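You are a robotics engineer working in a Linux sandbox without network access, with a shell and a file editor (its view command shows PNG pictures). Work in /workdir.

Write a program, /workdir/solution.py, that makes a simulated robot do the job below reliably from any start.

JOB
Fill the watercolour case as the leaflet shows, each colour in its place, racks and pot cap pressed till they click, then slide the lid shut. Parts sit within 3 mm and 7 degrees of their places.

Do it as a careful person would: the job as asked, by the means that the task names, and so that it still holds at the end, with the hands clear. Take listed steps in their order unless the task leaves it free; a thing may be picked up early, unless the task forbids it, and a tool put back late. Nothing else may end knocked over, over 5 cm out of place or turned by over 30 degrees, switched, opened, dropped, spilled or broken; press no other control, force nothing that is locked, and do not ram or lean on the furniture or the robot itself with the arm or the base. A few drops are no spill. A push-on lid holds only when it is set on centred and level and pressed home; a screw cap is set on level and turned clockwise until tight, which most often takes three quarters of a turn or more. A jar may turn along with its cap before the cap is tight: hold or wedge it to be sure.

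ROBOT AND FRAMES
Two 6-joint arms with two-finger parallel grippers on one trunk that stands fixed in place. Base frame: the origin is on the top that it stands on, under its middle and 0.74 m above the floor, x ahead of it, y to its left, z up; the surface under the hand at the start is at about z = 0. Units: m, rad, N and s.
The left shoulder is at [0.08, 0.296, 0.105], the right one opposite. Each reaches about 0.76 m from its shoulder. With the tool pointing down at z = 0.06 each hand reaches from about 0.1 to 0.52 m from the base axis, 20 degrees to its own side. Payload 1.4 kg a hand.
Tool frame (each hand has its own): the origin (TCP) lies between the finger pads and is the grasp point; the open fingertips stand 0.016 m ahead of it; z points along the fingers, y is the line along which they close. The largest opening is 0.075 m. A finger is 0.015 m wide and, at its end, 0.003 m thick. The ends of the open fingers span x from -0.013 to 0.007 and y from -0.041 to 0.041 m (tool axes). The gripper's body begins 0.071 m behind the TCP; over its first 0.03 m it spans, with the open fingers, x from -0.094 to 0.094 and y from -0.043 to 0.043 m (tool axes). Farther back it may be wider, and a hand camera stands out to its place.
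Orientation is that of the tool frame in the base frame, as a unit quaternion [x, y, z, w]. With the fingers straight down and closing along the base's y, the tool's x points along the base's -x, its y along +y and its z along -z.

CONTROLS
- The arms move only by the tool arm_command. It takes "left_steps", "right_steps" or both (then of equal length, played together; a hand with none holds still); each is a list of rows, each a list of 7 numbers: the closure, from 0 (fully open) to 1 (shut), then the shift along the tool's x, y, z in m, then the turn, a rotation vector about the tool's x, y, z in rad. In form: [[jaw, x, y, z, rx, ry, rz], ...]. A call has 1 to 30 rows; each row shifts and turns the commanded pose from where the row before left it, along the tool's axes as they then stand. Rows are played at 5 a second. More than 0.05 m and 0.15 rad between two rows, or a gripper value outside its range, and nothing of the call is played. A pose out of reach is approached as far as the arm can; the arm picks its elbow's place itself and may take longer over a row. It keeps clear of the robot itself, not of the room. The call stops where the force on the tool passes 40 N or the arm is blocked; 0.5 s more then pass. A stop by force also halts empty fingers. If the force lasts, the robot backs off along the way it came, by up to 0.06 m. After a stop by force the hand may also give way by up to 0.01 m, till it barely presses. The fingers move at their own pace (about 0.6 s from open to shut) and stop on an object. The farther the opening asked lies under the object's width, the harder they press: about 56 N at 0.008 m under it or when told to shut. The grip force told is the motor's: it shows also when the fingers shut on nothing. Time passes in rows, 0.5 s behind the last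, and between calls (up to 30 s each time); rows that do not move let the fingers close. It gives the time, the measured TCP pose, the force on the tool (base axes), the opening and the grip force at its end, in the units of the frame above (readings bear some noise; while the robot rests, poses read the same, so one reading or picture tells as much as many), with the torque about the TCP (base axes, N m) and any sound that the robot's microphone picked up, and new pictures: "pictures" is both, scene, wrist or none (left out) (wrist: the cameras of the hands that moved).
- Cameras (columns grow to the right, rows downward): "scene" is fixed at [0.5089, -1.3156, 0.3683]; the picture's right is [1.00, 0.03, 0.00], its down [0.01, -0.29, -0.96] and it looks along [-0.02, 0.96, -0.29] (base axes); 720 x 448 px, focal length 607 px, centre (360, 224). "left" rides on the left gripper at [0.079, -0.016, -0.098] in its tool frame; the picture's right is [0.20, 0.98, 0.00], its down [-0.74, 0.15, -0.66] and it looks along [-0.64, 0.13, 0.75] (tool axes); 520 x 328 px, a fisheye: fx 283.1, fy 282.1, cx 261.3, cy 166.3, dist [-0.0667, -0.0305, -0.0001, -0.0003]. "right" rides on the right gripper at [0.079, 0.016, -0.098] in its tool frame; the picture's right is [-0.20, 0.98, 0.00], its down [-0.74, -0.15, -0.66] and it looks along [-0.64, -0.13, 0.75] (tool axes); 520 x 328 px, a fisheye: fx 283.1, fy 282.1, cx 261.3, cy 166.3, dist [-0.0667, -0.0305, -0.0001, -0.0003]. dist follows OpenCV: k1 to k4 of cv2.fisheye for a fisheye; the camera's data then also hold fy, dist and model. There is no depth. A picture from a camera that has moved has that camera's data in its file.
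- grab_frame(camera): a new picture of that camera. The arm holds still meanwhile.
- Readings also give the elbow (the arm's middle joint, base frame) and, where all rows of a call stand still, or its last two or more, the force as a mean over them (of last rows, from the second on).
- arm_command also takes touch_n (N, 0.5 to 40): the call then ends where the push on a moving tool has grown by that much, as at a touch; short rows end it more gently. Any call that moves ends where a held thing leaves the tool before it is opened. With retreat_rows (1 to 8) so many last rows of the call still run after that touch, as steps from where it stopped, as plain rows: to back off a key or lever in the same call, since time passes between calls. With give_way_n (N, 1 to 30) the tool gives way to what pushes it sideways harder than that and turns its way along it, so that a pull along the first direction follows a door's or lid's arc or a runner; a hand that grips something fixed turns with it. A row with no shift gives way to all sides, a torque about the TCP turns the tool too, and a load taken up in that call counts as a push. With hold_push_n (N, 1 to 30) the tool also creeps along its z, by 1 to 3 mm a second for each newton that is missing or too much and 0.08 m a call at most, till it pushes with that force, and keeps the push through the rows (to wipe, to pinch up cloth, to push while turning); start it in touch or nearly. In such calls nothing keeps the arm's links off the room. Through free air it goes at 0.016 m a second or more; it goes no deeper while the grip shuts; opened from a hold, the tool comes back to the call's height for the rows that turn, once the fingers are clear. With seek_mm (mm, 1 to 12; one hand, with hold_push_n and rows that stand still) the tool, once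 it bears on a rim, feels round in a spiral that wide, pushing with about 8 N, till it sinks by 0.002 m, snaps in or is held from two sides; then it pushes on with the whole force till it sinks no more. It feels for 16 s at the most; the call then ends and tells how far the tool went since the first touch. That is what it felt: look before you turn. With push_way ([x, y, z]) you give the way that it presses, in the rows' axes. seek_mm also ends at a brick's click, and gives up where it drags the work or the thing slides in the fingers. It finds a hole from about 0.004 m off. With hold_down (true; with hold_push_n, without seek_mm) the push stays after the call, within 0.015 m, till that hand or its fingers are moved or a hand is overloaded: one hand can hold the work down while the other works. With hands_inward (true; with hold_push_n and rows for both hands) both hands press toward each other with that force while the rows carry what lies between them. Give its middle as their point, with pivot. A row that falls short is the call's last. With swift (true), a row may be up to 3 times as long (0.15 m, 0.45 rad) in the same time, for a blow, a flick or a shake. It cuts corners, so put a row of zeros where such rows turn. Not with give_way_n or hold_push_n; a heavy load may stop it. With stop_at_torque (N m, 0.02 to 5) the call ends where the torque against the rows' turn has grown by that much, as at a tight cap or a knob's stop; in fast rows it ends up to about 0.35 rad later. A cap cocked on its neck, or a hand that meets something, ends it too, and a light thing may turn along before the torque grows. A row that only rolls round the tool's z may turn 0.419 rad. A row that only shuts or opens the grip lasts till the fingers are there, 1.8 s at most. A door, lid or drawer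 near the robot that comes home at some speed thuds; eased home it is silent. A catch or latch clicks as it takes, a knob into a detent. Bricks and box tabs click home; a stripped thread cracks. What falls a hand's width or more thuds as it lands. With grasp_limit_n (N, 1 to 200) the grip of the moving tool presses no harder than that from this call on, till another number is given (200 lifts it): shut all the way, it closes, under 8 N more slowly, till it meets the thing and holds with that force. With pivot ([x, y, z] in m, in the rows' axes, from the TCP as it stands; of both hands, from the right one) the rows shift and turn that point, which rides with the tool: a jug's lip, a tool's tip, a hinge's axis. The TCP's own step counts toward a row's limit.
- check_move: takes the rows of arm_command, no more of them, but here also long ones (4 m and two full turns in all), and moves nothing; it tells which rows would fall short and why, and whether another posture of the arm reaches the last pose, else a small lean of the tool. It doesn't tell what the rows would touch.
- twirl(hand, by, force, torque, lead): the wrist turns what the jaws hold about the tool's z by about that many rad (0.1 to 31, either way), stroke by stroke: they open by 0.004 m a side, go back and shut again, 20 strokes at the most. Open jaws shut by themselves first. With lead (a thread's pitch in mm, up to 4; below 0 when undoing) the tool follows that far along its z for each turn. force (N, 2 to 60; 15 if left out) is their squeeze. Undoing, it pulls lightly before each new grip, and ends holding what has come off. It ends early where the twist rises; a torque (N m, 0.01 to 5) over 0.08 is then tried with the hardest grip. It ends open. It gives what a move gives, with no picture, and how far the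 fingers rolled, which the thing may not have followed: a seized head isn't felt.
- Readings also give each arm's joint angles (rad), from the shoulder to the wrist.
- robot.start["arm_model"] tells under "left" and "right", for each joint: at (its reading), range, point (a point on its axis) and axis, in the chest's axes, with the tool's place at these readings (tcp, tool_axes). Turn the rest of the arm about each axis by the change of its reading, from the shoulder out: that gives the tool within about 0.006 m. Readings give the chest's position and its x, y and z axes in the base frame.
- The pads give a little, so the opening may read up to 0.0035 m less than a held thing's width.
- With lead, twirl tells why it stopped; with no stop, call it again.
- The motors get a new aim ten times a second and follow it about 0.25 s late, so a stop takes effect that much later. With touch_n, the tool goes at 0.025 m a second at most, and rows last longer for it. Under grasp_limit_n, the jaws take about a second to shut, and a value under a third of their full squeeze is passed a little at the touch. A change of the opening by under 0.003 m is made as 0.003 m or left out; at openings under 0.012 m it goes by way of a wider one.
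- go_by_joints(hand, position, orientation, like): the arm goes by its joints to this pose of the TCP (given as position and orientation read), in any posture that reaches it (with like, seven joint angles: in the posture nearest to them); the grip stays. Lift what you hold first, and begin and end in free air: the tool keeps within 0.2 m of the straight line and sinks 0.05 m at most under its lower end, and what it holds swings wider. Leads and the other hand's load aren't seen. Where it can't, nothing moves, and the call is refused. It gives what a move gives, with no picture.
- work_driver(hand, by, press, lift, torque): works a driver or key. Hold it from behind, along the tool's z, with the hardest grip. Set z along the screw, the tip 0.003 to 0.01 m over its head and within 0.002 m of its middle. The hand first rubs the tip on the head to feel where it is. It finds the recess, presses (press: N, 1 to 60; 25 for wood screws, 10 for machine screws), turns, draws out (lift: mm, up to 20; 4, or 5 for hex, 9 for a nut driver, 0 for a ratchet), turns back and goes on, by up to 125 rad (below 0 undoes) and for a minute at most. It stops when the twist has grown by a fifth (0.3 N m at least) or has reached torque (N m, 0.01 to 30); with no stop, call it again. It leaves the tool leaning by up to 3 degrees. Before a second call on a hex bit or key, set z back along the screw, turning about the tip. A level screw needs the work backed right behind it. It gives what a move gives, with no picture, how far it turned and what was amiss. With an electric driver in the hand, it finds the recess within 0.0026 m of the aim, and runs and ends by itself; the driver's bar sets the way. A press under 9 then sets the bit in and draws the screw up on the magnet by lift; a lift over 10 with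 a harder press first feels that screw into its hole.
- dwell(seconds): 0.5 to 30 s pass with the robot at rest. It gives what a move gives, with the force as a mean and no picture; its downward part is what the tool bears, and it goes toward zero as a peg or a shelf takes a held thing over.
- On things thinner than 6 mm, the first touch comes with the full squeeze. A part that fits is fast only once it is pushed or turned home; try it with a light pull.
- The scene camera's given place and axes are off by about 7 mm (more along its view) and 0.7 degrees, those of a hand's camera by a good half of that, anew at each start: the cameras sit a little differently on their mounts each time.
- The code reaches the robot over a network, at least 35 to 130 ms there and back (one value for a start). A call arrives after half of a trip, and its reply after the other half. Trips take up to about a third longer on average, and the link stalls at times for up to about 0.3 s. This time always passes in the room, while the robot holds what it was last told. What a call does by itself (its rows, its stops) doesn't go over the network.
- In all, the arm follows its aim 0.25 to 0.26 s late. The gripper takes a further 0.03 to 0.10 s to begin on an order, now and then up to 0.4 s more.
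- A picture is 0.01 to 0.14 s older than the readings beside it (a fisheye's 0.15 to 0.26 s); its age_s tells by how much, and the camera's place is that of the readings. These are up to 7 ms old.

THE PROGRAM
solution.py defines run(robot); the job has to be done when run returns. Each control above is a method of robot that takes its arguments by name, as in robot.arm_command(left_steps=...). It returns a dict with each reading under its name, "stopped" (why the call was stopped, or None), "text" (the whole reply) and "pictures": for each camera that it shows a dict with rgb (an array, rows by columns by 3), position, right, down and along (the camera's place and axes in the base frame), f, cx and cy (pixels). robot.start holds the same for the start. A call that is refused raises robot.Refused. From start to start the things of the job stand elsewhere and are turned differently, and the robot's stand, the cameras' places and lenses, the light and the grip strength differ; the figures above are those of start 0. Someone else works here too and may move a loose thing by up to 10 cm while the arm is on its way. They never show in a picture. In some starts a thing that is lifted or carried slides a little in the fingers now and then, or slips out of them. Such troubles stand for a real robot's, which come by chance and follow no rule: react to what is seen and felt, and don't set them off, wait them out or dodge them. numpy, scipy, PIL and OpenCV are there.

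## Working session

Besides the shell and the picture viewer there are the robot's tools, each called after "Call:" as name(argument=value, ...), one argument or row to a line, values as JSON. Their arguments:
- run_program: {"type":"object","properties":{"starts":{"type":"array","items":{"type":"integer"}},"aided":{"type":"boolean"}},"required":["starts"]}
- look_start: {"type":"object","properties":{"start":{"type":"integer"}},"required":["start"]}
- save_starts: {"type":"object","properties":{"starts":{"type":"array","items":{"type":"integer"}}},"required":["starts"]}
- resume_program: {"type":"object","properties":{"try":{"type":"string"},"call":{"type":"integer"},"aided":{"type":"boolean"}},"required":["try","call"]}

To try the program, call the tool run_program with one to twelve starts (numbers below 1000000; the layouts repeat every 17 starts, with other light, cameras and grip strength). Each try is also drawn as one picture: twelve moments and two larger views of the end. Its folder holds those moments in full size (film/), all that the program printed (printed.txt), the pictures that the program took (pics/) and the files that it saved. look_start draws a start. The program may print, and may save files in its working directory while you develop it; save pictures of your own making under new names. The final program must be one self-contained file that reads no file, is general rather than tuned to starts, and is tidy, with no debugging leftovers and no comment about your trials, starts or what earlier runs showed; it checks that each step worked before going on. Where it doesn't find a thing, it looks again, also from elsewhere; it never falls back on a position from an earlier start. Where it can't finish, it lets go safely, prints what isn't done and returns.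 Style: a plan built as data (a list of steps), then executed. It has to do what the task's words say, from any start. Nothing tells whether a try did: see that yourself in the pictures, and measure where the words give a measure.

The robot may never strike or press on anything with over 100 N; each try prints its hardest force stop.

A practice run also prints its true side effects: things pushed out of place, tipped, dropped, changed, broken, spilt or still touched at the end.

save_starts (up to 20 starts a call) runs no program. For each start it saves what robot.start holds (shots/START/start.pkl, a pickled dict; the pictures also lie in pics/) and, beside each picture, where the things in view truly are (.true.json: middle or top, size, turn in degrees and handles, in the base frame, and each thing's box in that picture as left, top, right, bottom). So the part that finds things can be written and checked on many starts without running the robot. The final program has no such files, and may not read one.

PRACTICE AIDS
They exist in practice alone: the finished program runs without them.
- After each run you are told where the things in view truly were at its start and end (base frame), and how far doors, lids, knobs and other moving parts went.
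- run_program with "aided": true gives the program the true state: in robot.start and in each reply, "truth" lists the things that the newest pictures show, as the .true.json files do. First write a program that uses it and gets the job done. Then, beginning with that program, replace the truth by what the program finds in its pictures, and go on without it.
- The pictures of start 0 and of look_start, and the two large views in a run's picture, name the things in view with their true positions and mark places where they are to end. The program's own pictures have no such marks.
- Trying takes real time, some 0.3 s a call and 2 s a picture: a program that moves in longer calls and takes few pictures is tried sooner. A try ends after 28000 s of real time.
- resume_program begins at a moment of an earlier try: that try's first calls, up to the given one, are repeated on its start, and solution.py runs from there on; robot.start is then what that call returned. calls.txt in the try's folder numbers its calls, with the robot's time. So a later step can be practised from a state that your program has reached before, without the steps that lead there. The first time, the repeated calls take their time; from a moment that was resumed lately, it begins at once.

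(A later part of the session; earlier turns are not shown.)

View /workdir/pics/b.png

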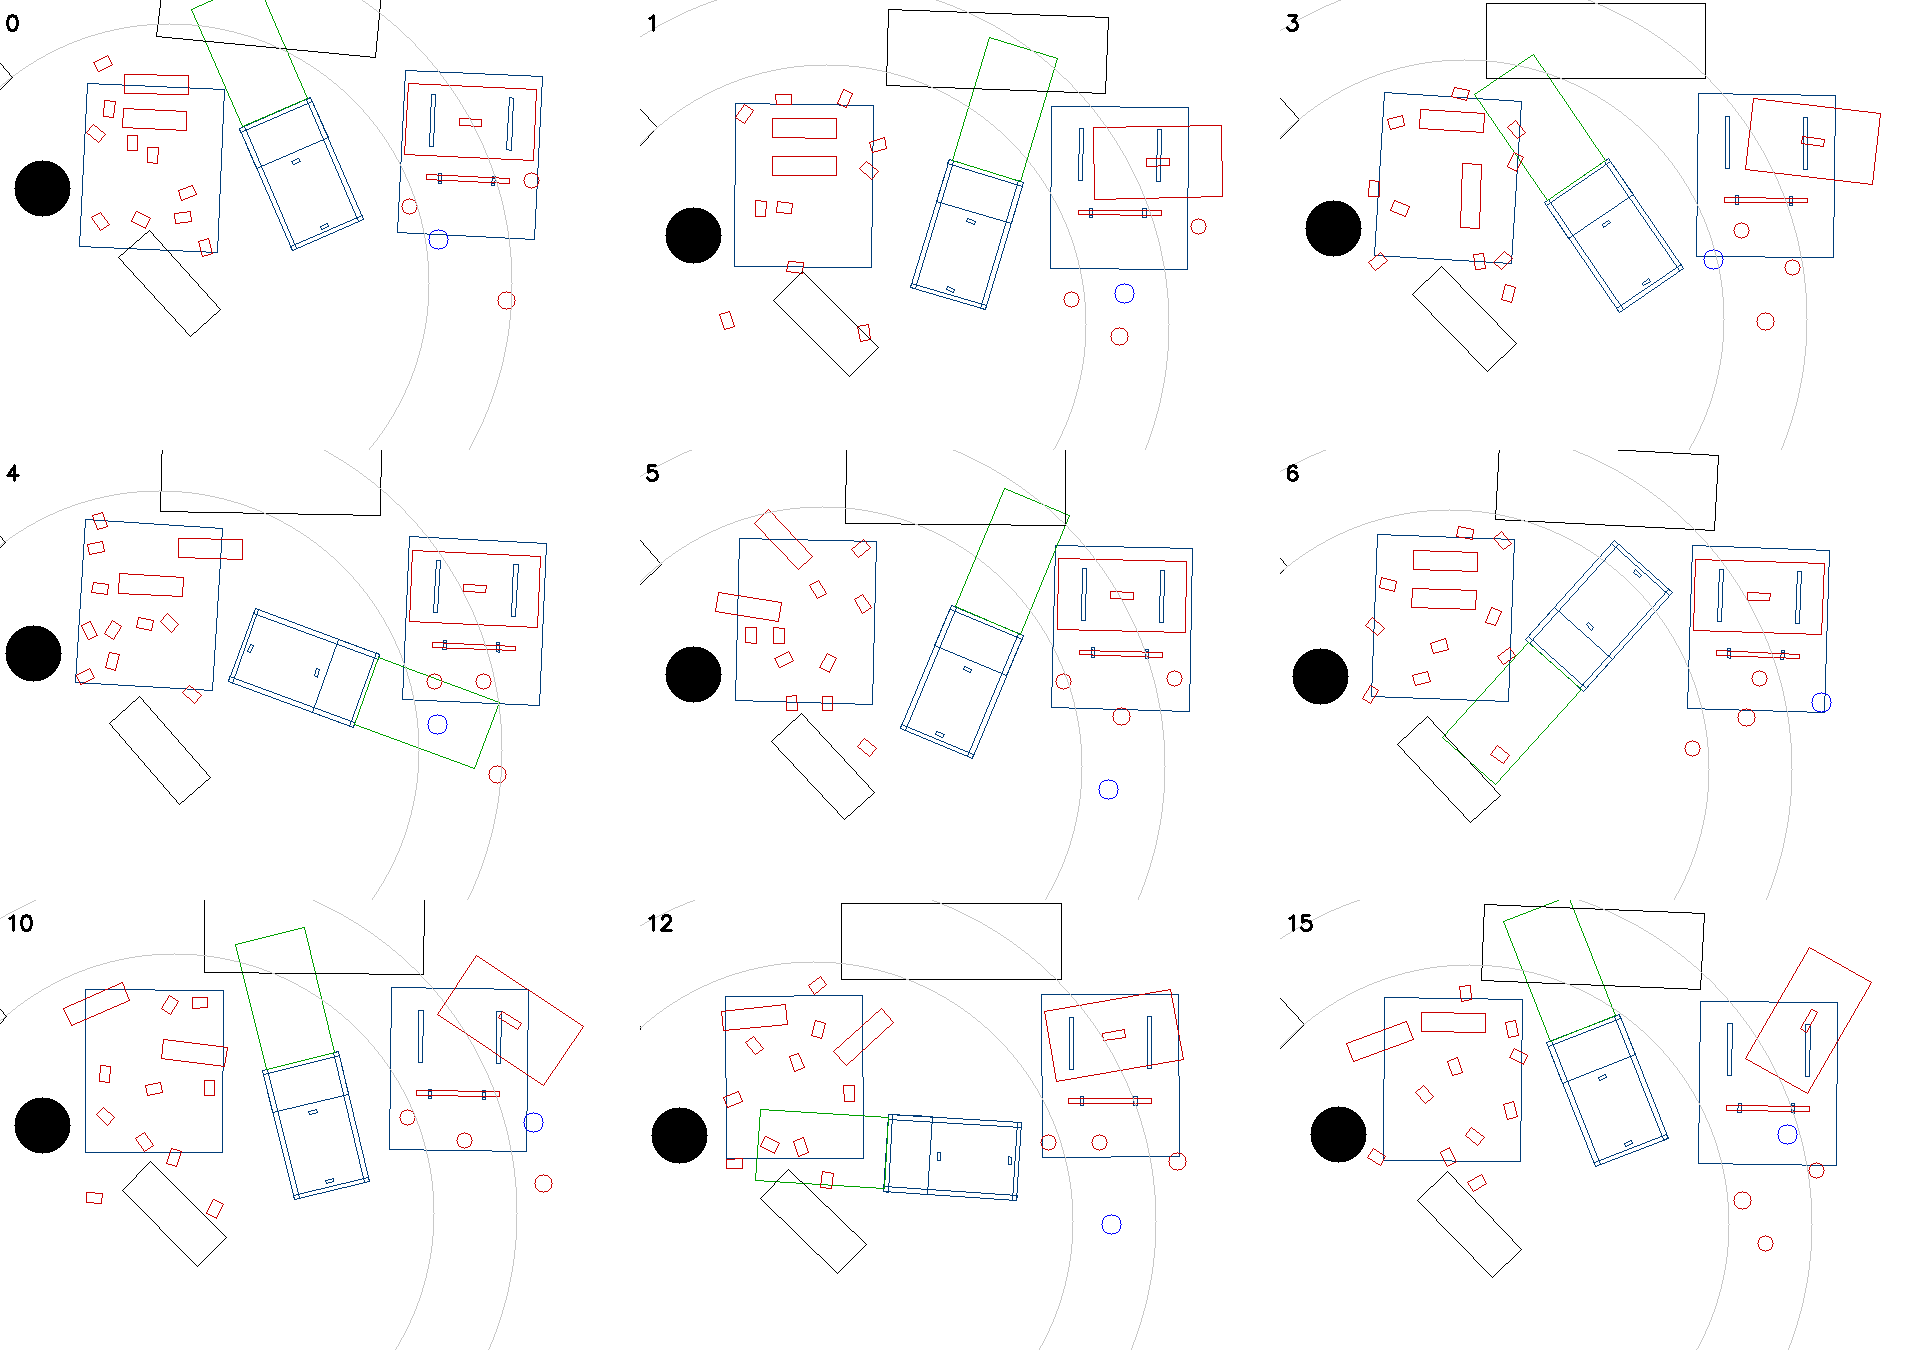

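View /workdir/pics/a.png

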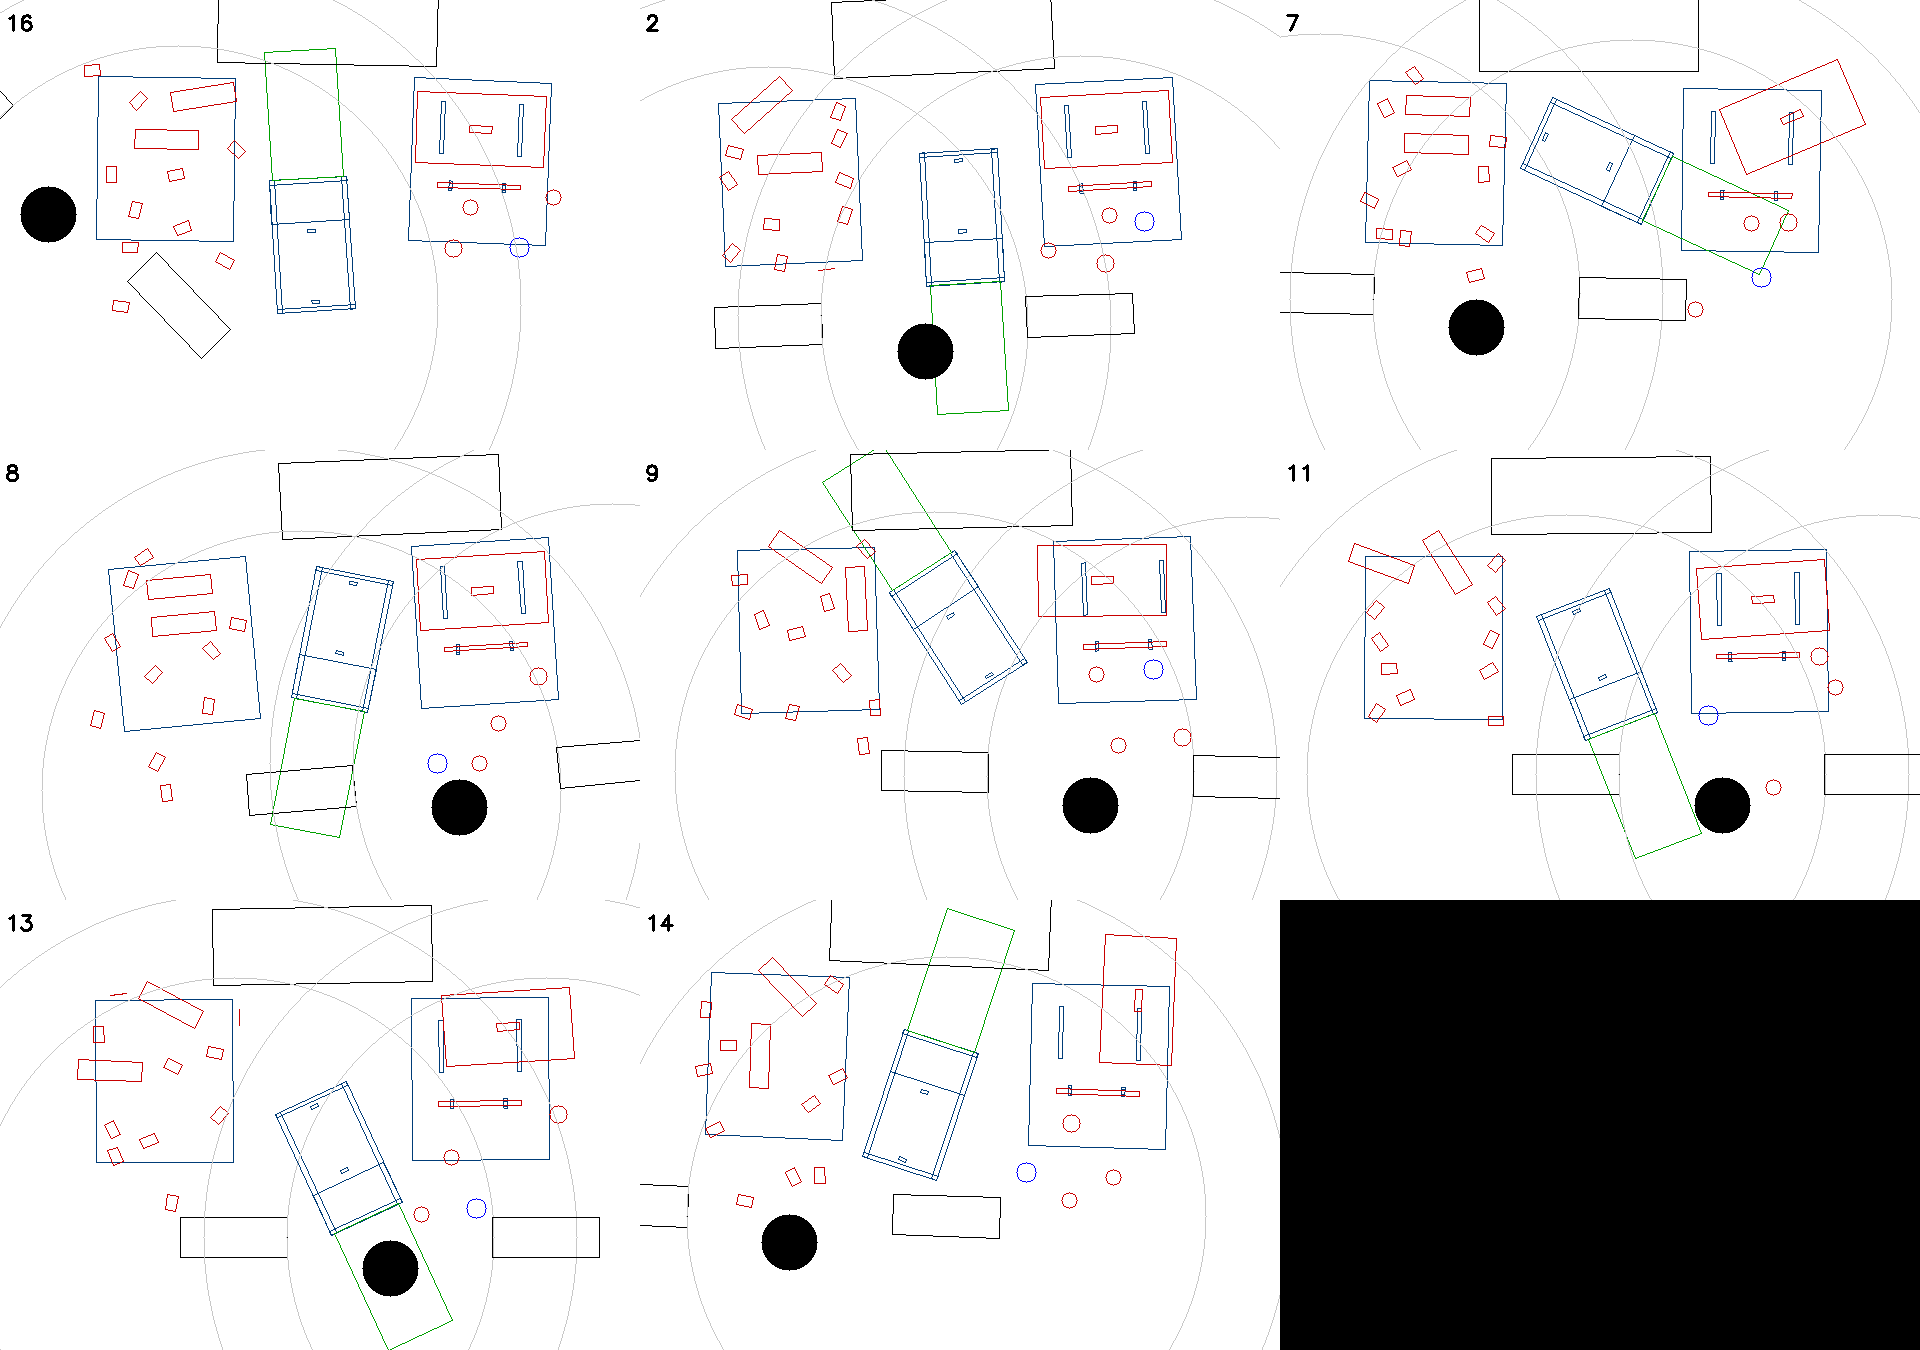

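```bash
cd /workdir && df -h . | tail -1; du -sh runs; ls -la runs/048_start9 runs/039_start9 | head -40; cat t18.py; tail -5 runs/048_start9/calls.txt; python - <<'E'
import pickle
L=pickle.load(open('runs/048_start9/log.pkl','rb'))['log']
print(L[3][3]['text']); print(L[3][3].keys())
E
```

```text
/dev/vda        252G  3.3G   78G   5% /
1.3G	runs
runs/039_start9:
total 11000
drwxr-xr-x  4 agent agent    4096 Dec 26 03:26 .
drwxr-xr-x 70 agent agent    4096 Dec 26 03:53 ..
-rw-r--r--  1 agent agent   10288 Jan  1  1970 calls.txt
-rw-r--r--  1 agent agent 1726607 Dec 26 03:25 ck_placed.pkl
-rw-r--r--  1 agent agent 1726606 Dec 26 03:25 ck_s17.pkl
drwxr-xr-x  2 agent agent    4096 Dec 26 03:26 film
-rw-r--r--  1 agent agent 1060459 Jan  1  1970 film.png
-rw-r--r--  1 agent agent 6593469 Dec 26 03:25 log.pkl
-rw-r--r--  1 agent agent    1647 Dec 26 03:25 notes.txt
drwxr-xr-x  2 agent agent    4096 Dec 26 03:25 pics
-rw-r--r--  1 agent agent     293 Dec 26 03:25 printed.txt
-rw-r--r--  1 agent agent  111399 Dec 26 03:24 solution.py

runs/048_start9:
total 4936
drwxr-xr-x  4 agent agent    4096 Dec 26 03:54 .
drwxr-xr-x 70 agent agent    4096 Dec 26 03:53 ..
-rw-r--r--  1 agent agent   11289 Jan  1  1970 calls.txt
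-rw-r--r--  1 agent agent 1726885 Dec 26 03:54 ck_shut.pkl
drwxr-xr-x  2 agent agent    4096 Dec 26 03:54 film
-rw-r--r--  1 agent agent  952586 Jan  1  1970 film.png
-rw-r--r--  1 agent agent 2222526 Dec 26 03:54 log.pkl
-rw-r--r--  1 agent agent     637 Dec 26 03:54 notes.txt
drwxr-xr-x  2 agent agent    4096 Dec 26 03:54 pics
-rw-r--r--  1 agent agent       0 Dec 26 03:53 printed.txt
-rw-r--r--  1 agent agent  112685 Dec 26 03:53 solution.py
from t15 import *
for s in map(int,sys.argv[1:]):
    room,views,truth,C=get(s);t=time.time()
    views=[v.without([apply(room.case.T,MM*box_corners(*upright(CASE_LENGTH,CASE_WIDTH,CASE_HEIGHT))),apply(room.leaflet,MM*leaflet_corners())]) for v in views]
    find_parts(room,views,bench_points(room));txt=''
    for p in room.parts:
        near=min(truth,key=lambda t:norm(t[1]-p.middle)+.03*(t[0]!=p.kind.name));d=norm(near[1]-p.middle)
        if d>.012 and p.kind.name not in('rack','cap') or d<.012 and abs(near[2]-tilt_of(p.T)/DEG)>4 and p.kind is not BRUSH_KIND or merit(p)<.58: txt+=' [%s %s m%.2f d%d t%d/%d]'%(p.kind.name,p.colour,merit(p),d*1000,tilt_of(p.T)/DEG,near[2])
    print(s,len(room.parts),'%.0fs'%(time.time()-t),'brush',[fmt(inv(room.boards[1].T)@p.T) for p in room.parts if p.kind is BRUSH_KIND],txt)
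    pickle.dump((room.bench,room.leaflet,[b.T for b in room.boards],room.case.T,[(p.kind.name,p.T,p.colour) for p in room.parts],[a.errors for a in room.arms]),open(f'room{s}.pkl','wb'))
479 937.3 s grab_frame
480 940.2 s arm_command
481 940.3 s grab_frame
482 943.4 s arm_command
483 943.5 s grab_frame
clock: 915.2
left_position: [0.1009, 0.4673, 0.179]
left_orientation: [-0.574, 0.76, 0.191, 0.239]
left_contact_force: [1.4, -1.0, -2.1]
left_mean force: [1.24, -0.67, -2.16]
left_moment: [0.02, 0.0, 0.06]
left_finger_gap: 0.0
left_grip_force: 44.8
left_joint angles: [-1.328, -0.761, 0.0, 2.149, 1.133, 1.566, -0.031]
left_elbow: [0.021, 0.1429, 0.2961]
right_position: [0.2228, 0.0779, 0.1109]
right_orientation: [-0.602, 0.726, 0.228, 0.24]
right_contact_force: [1.7, 3.7, 0.7]
right_mean force: [2.06, 3.69, 1.22]
right_moment: [-0.06, -0.02, 0.01]
right_finger_gap: 0.0294
right_grip_force: 0.1
right_joint angles: [1.098, 0.124, 0.0, 1.845, 0.529, 1.353, -0.213]
right_elbow: [0.0841, -0.253, 0.3668]
right joints allow a turn about the tool's z of: [2.269, -1.92]
chest position: [0.0002, 0.0, 0.105]
chest axes: [[1.0, 0.0, 0.0], [0.0, 1.0, 0.0], [0.0, 0.0, 1.0]]
dict_keys(['stopped', 'text', 'clock', 'left_position', 'left_orientation', 'left_contact_force', 'left_mean force', 'left_moment', 'left_finger_gap', 'left_grip_force', 'left_joint angles', 'left_elbow', 'right_position', 'right_orientation', 'right_contact_force', 'right_mean force', 'right_moment', 'right_finger_gap', 'right_grip_force', 'right_joint angles', 'right_elbow', "right joints allow a turn about the tool's z of", 'chest position', 'chest axes', 'truth'])
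```

```bash
cd /workdir && cat t15.py t10.py && python - <<'E'
import re
def sub(path, old, new, count=1):
    s=open(path).read(); assert old in s, (path, old); open(path,'w').write(s.replace(old,new,count))
def cut(path, a, b, new):
    s=open(path).read(); i=s.index(a); j=s.index(b,i) if b else len(s); open(path,'w').write(s[:i]+new+s[j:])

# ---- geometry
sub('src/a_geometry.py','''def tilt_of(T):''','''def heading(v):
    return np.arctan2(v[..., 1], v[..., 0])


def tilt_of(T):''')
sub('src/a_geometry.py','''    return np.arctan2(T[..., 1, 0], T[..., 0, 0])


def heading(v):
    return np.arctan2(v[..., 1], v[..., 0])
''','''    return heading(T[..., 0])
''')
sub('src/a_geometry.py','''def yaw_of(T):''','''def heading(v):
    return np.arctan2(v[..., 1], v[..., 0])


def yaw_of(T):''')
sub('src/a_geometry.py','yaw = np.arctan2(centre[..., 1], centre[..., 0])','yaw = heading(centre)')
sub('src/a_geometry.py','from copy import copy\n','from collections import Counter\nfrom copy import copy\n')

# ---- colour maps
cut('src/c_scene.py','def blobs(',None,'''MAP_CORNER = np.array([-0.7, -0.7])


def colour_map(views, mask_of, bench, height, step):
    """A plan of the bench at a height: how much each spot shows a colour, from 0 to 1."""
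    x, y = np.meshgrid(np.arange(MAP_CORNER[0], 0.1, step), np.arange(MAP_CORNER[1], 0.7, step))
    points = apply(bench, np.dstack([x, y, 0 * x + height]))
    weights = [worth(view, points) ** 2 for view in views]
    marked = sum(weight * mask_of(sample(view.tone, view.project(points))) for view, weight in zip(views, weights))
    return np.float32(marked / (sum(weights) + 3e-4))


def find_box(views, bench, kind, T, reach, turn):
    """About where the case or a board stands, by its colour, up to reach and turn degrees from T; None if nowhere."""
    step = 0.005
    marked = colour_map(views, lambda tone: ramp(kind.warmth * warmth(tone), 0.12, 0.32), bench, kind.half[2], step)
    points, weights = quad_marks(rectangle(*kind.half[:2] / MM, 0))

    def match(poses):
        return sample(marked, (apply(inv(bench) @ poses, points)[..., :2] - MAP_CORNER) / step) @ weights

    T, _ = best_place(match, T, around(reach, 0.015), around(reach, 0.015), around(turn, 7.5))
    T, score = best_place(match, T, around(0.015, 0.003), around(0.015, 0.003), around(6, 1.5))
    note("find_box", kind.name, "%.2f" % score)
    return T if score > 0.25 else None


def red_streaks(views, bench):
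    """The level poses of long, thin, red patches."""
    def red(tone):
        return ramp(np.log(tone[..., 0] / tone[..., 1:].max(-1)), 0.12, 0.25) * ramp(tone[..., 1] / tone[..., 2], 1.12, 1.06)

    step = 0.002
    marked = cv2.morphologyEx(np.uint8(colour_map(views, red, bench, 0.016, step) > 0.4), cv2.MORPH_CLOSE, np.ones((3, 3)))
    for patch in cv2.findContours(marked, cv2.RETR_EXTERNAL, cv2.CHAIN_APPROX_SIMPLE)[0]:
        middle, sides, degrees = cv2.minAreaRect(patch)
        if step * max(sides) > 0.08 > 2 * step * min(sides):
            yield bench @ flat(*MAP_CORNER + step * np.array(middle), (degrees + 90 * (sides[0] < sides[1])) * DEG)
''')
cut('src/i_find.py','        def red(tone):','    wire = kind.wire(apply(inv(rest)','''        return [T @ rot_z(end) @ shift(-MM * (BRUSH_BUTT + BRUSH_NECK) / 2) @ rest
                for T in red_streaks(views, room.bench) for end in HALF_TURN]
''')

# ---- landmarks are parts
cut('src/e_calibration.py','@dataclass(eq=False)\nclass Landmark','def both_parts','')
sub('src/e_calibration.py','''"""Least squares for the arms' errors and the landmarks' places from fits in many pictures."""''','''"""Least squares for the arms' errors and the places of landmarks, which stand level, from fits in many pictures."""''')
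sub('src/e_calibration.py','def add(self, landmark):','def add(self, landmark, doubt):')
sub('src/e_calibration.py','np.r_[self.doubt, landmark.doubt]','np.r_[self.doubt, doubt]')
sub('src/e_calibration.py','np.square(landmark.doubt)','np.square(doubt)')
sub('src/e_calibration.py','landmark.outline','landmark.kind.outline')
sub('src/e_calibration.py','landmark.wire','landmark.kind.wire')

cut('src/f_parts.py','    def __init__(self, name, count','        self.round =','''    def __init__(self, name, count, wire, boxes, symmetry, turns=(), patch=None, propped=0, weight=0.0, outline=None, warmth=0):
        self.name, self.count, self.wire, self.boxes, self.symmetry = name, count, wire, boxes, symmetry
        self.patch = patch          # where its paint shows, in mm: half length, half width, height
        self.propped = propped      # how high over the board it is laid out
        self.weight = weight        # in N, where it matters
        self.outline, self.warmth = outline, warmth     # a large thing's wire against the table, and the sign of its colour
''')
sub('src/f_parts.py','''KINDS = (LID_KIND''','''CASE_KIND = Kind("case", 1, case_wire, [upright(CASE_LENGTH, CASE_WIDTH, CASE_HEIGHT)], rot_z([0]), outline=case_outline, warmth=1)
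BOARD_KIND = Kind("board", 2, board_wire, [upright(*BOARD_SIZE, BOARD_HEIGHT)], rot_z([0]), weight=6, outline=board_outline, warmth=-1)
KINDS = (LID_KIND''')
sub('src/f_parts.py','''    seat: np.ndarray = None     # its pose in the case, once it is there
''','''    seat: np.ndarray = None     # its pose in the case, once it is there
    drags: int = 0              # how often it has been dragged
''')

# ---- room
cut('src/g_room.py','BRUSH_RESTS =','FORKS =','''BRUSH_RESTS = [((-57, y - 3, 0), (-39, y + 3, 13.5)) for y in (55, -48)]
PRONGS = [((x - 2, y - 3, 0), (x + 2, y + 3, 20)) for x in (-55, -41) for y in (55, -48)]
''')
sub('src/g_room.py','''        self.boards, self.case, self.parts = [], None, []
''','''        self.boards, self.case, self.parts = [], None, []
        self.mishaps = []       # the tool's poses at troubles, to be shunned
        self.random = np.random.default_rng(0)
''')
sub('src/g_room.py','''        start, random = arm.q, np.random.default_rng(0)
''','''        start, random = arm.q, self.random
''')
cut('src/g_room.py','    def furniture(self):','        middle, slope =','''    def furniture(self):
        """The boards and the case as boxes: a pose, and a low and a high corner in mm."""
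        if self.case is None:
            return [(self.bench, (-600, -750, 0), (0, 750, CASE_HEIGHT))]
        return ([(board.T, *board.kind.boxes[0]) for board in self.boards]
                + [(self.boards[1].T, *box) for box in SLATS + BRUSH_RESTS]
                + [(self.case.T, *box) for box in CASE_WALLS + FORKS])

    def boxes(self, skip=()):
        prongs = [(board.T, *box) for board in self.boards[1:] for box in PRONGS]
        return self.furniture() + prongs + [(part.T, *box) for part in self.parts if part not in skip for box in part.kind.boxes]

    def support(self, points, grow):
        """The height of what lies under points, loose parts aside, with each thing grown a little."""
        heights = np.zeros(len(points))
        for T, low, high in self.furniture() + [(part.T, *part.kind.boxes[0]) for part in self.parts if part.seat is not None]:
            over = box_distance(apply(inv(T), points)[:, :2], MM * np.array(low[:2]), MM * np.array(high[:2])) < grow
            heights[over] = np.maximum(heights[over], T[2, 3] + MM * high[2])
        return heights

    def settled(self, kind, T, grow=0.0):
        """The pose in which a part comes to rest if let down from the level pose T."""
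        points = apply(T, kind.surface)
        points = points[points[:, 2] < points[:, 2].min() + 0.0008]
        support = self.support(points, grow)
''')
cut('src/g_room.py','''    def boxes(self, skip=()):
        return self.furniture() + [(part.T''','    def low_gap','')

# ---- survey
sub('src/h_survey.py','''    choices = VIEWPOINTS[room.clearance(arm, VIEWPOINTS, FULL_GAP) > HEADROOM]
''','''    choices = VIEWPOINTS + room.random.uniform(-1, 1, VIEWPOINTS.shape) * (0.08, 0, 0, 0, 0, 0.15)
    choices = choices[room.clearance(arm, choices, FULL_GAP, arm.load) > HEADROOM]
''')
sub('src/h_survey.py','calibration.add(Landmark(room.bench @ place, board_outline, board_wire))','calibration.add(Part(BOARD_KIND, room.bench @ place), (0.04, 0.04, 0.1))')
cut('src/h_survey.py','    T = find_case(views','    refine(room.boards + [room.case], True','''    T = find_box(views, room.bench, CASE_KIND, room.bench @ shift(-0.25), 0.25, 90)
    if T is None:
        raise Trouble("the case was not found")
    room.case = calibration.add(Part(CASE_KIND, T), (0.02, 0.02, 0.1))
''')
sub('src/h_survey.py','''(0.005, 0.005)
    return calibration
''','''(0.005, 0.005)
''')
open('src/h_survey.py','a').write('''

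def relocate(room, thing, views):
    """The pose of the case or of a board that may have been moved."""
    kind = thing.kind
    T = find_box(views, room.bench, kind, thing.T, *(0.2, 90) if kind is CASE_KIND else (0.1, 25))
    if T is None:
        raise Trouble(f"the {kind.name} was not found")
    for wire, doubt, reaches in ((kind.outline, 0.01, (24, 14, 8, 5)), (kind.wire, 0.003, (6, 4, 2.5))):
        for view in showing(views, T[:3, 3])[:4][::-1]:
            found = fit(view, wire, T, (doubt, doubt, 0.002, 0.01, 0.01, 6 * doubt), reaches)
            note("relocate %.2f n %d" % (found.score, found.count), between(T, found.T))
            if found.score > 0.4:
                T = level(found.T)
        if kind is CASE_KIND and wire is kind.outline:
            T = open_end(T, views)
    return T
''')
sub('src/g_room.py','''        load = None if arm.held is None else placed(arm.hold, arm.held.kind.balls)
''','')
sub('src/g_room.py','self.clearance(arm, q, gap, load, boxes)','self.clearance(arm, q, gap, arm.load, boxes)')
sub('src/d_arm.py','''    def strain(self''','''    @property
    def load(self):
        """Balls round what is held, in the tool frame."""
        return None if self.held is None else placed(self.hold, self.held.kind.balls)

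    def strain(self''')
sub('src/d_arm.py','''        self.held = self.hold = None    # the part in the fingers, and its pose in the tool frame
''','''        self.held = self.hold = None    # the part in the fingers, and its pose in the tool frame
        self.grasp = None               # how it was taken
''')
E
```

```text
from dbg2 import *
NAMES={'paint pan':'pan','pan rack':'rack','mixing well':'well','rinsing pot':'pot','pot cap':'cap','travel brush':'brush','sliding lid':'lid'}
def get(s):
    room,views,truth,C=pickle.load(open(f'cal{s}.pkl','rb'))
    tc=[t for t in truth if t['name']=='watercolour case'][0];A=room.case.T@inv(flat(*tc['centre'][:2],tc['yaw']*DEG))
    return room,views,[(NAMES[t['name']],apply(A,t['centre']),t['tilt']) for t in truth if t['name'] in NAMES],C
if __name__=='__main__':
  for s in map(int,sys.argv[1:]):
    room,views,truth,C=get(s);t=time.time()
    for v in views: v.blocked|=v.cover([apply(room.case.T,MM*box_corners(*upright(CASE_LENGTH,CASE_WIDTH,CASE_HEIGHT))),apply(room.leaflet,MM*leaflet_corners())],2)
    P=bench_points(room);out=[]
    for sc,kind,T in candidates(room,views,P[:,:2].min(0),P[:,:2].max(0),KINDS,{}):
        p=resting_part(room,kind,T,views)
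        near=min(truth,key=lambda t:norm(t[1]-p.middle)+.03*(t[0]!=kind.name))
        out.append(dict(s=s,kind=kind.name,peak=sc,score=p.score,T=p.T,mid=p.middle,paint=p.paint,near=near[0],d=norm(near[1]-p.middle),tilt=near[2],up=T[2,2]))
    pickle.dump(out,open(f'cand{s}.pkl','wb'));print(s,len(out),round(time.time()-t,1),len(truth))
from dbg2 import *
import lib
for s in map(int,sys.argv[1:]):
    D,room,views,truth=load(s);t=time.time()
    v=View(D['start']['pictures']['scene']);v.balance(grey_gain(v.rgb,~v.blocked));v.blocked|=v.cover_balls(np.vstack([Arm(Stub(D['start']),n).balls() for n in('left','right')]+[MAST_BALLS]))
    room.bench=b0=find_bench(v);t1=time.time()-t
    f0=lib.best_place;sc=[]
    def spy(f): 
        def g(*a): r=f(*a);sc.append(int(r[1]));return r
        return g
    lib.best_place=spy(f0)
    C=calibrate(room,views);lib.best_place=f0
    tc=[t for t in truth if t['name']=='watercolour case'];Tc=flat(*tc[0]['centre'][:2],tc[0]['yaw']*DEG)
    a=views[0].arm;d=room.case.T[:2,3]-Tc[:2,3];u=unit(Tc[:2,3]-a.root[:2]);k=len(C.doubt)-3;cv=C.covariance[k:k+2,k:k+2];w=np.array([-u[1],u[0]])
    print(s,'%.1f'%(time.time()-t),'case rad %.1f(%.1f) tan %.1f(%.1f) yaw %.1f'%(d@u*1e3,np.sqrt(u@cv@u)*1e3,d@w*1e3,np.sqrt(w@cv@w)*1e3,yaw_of(inv(Tc)@room.case.T)/DEG),'bench',fmt(b0),fmt(inv(b0)@room.leaflet),sc[-1],'n',len(C.misfits),'bad',sum(m>30 for m in C.misfits.values()))
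    for v in views: v._tone=None
    pickle.dump((room,views,truth,C),open(f'cal{s}.pkl','wb'))
```

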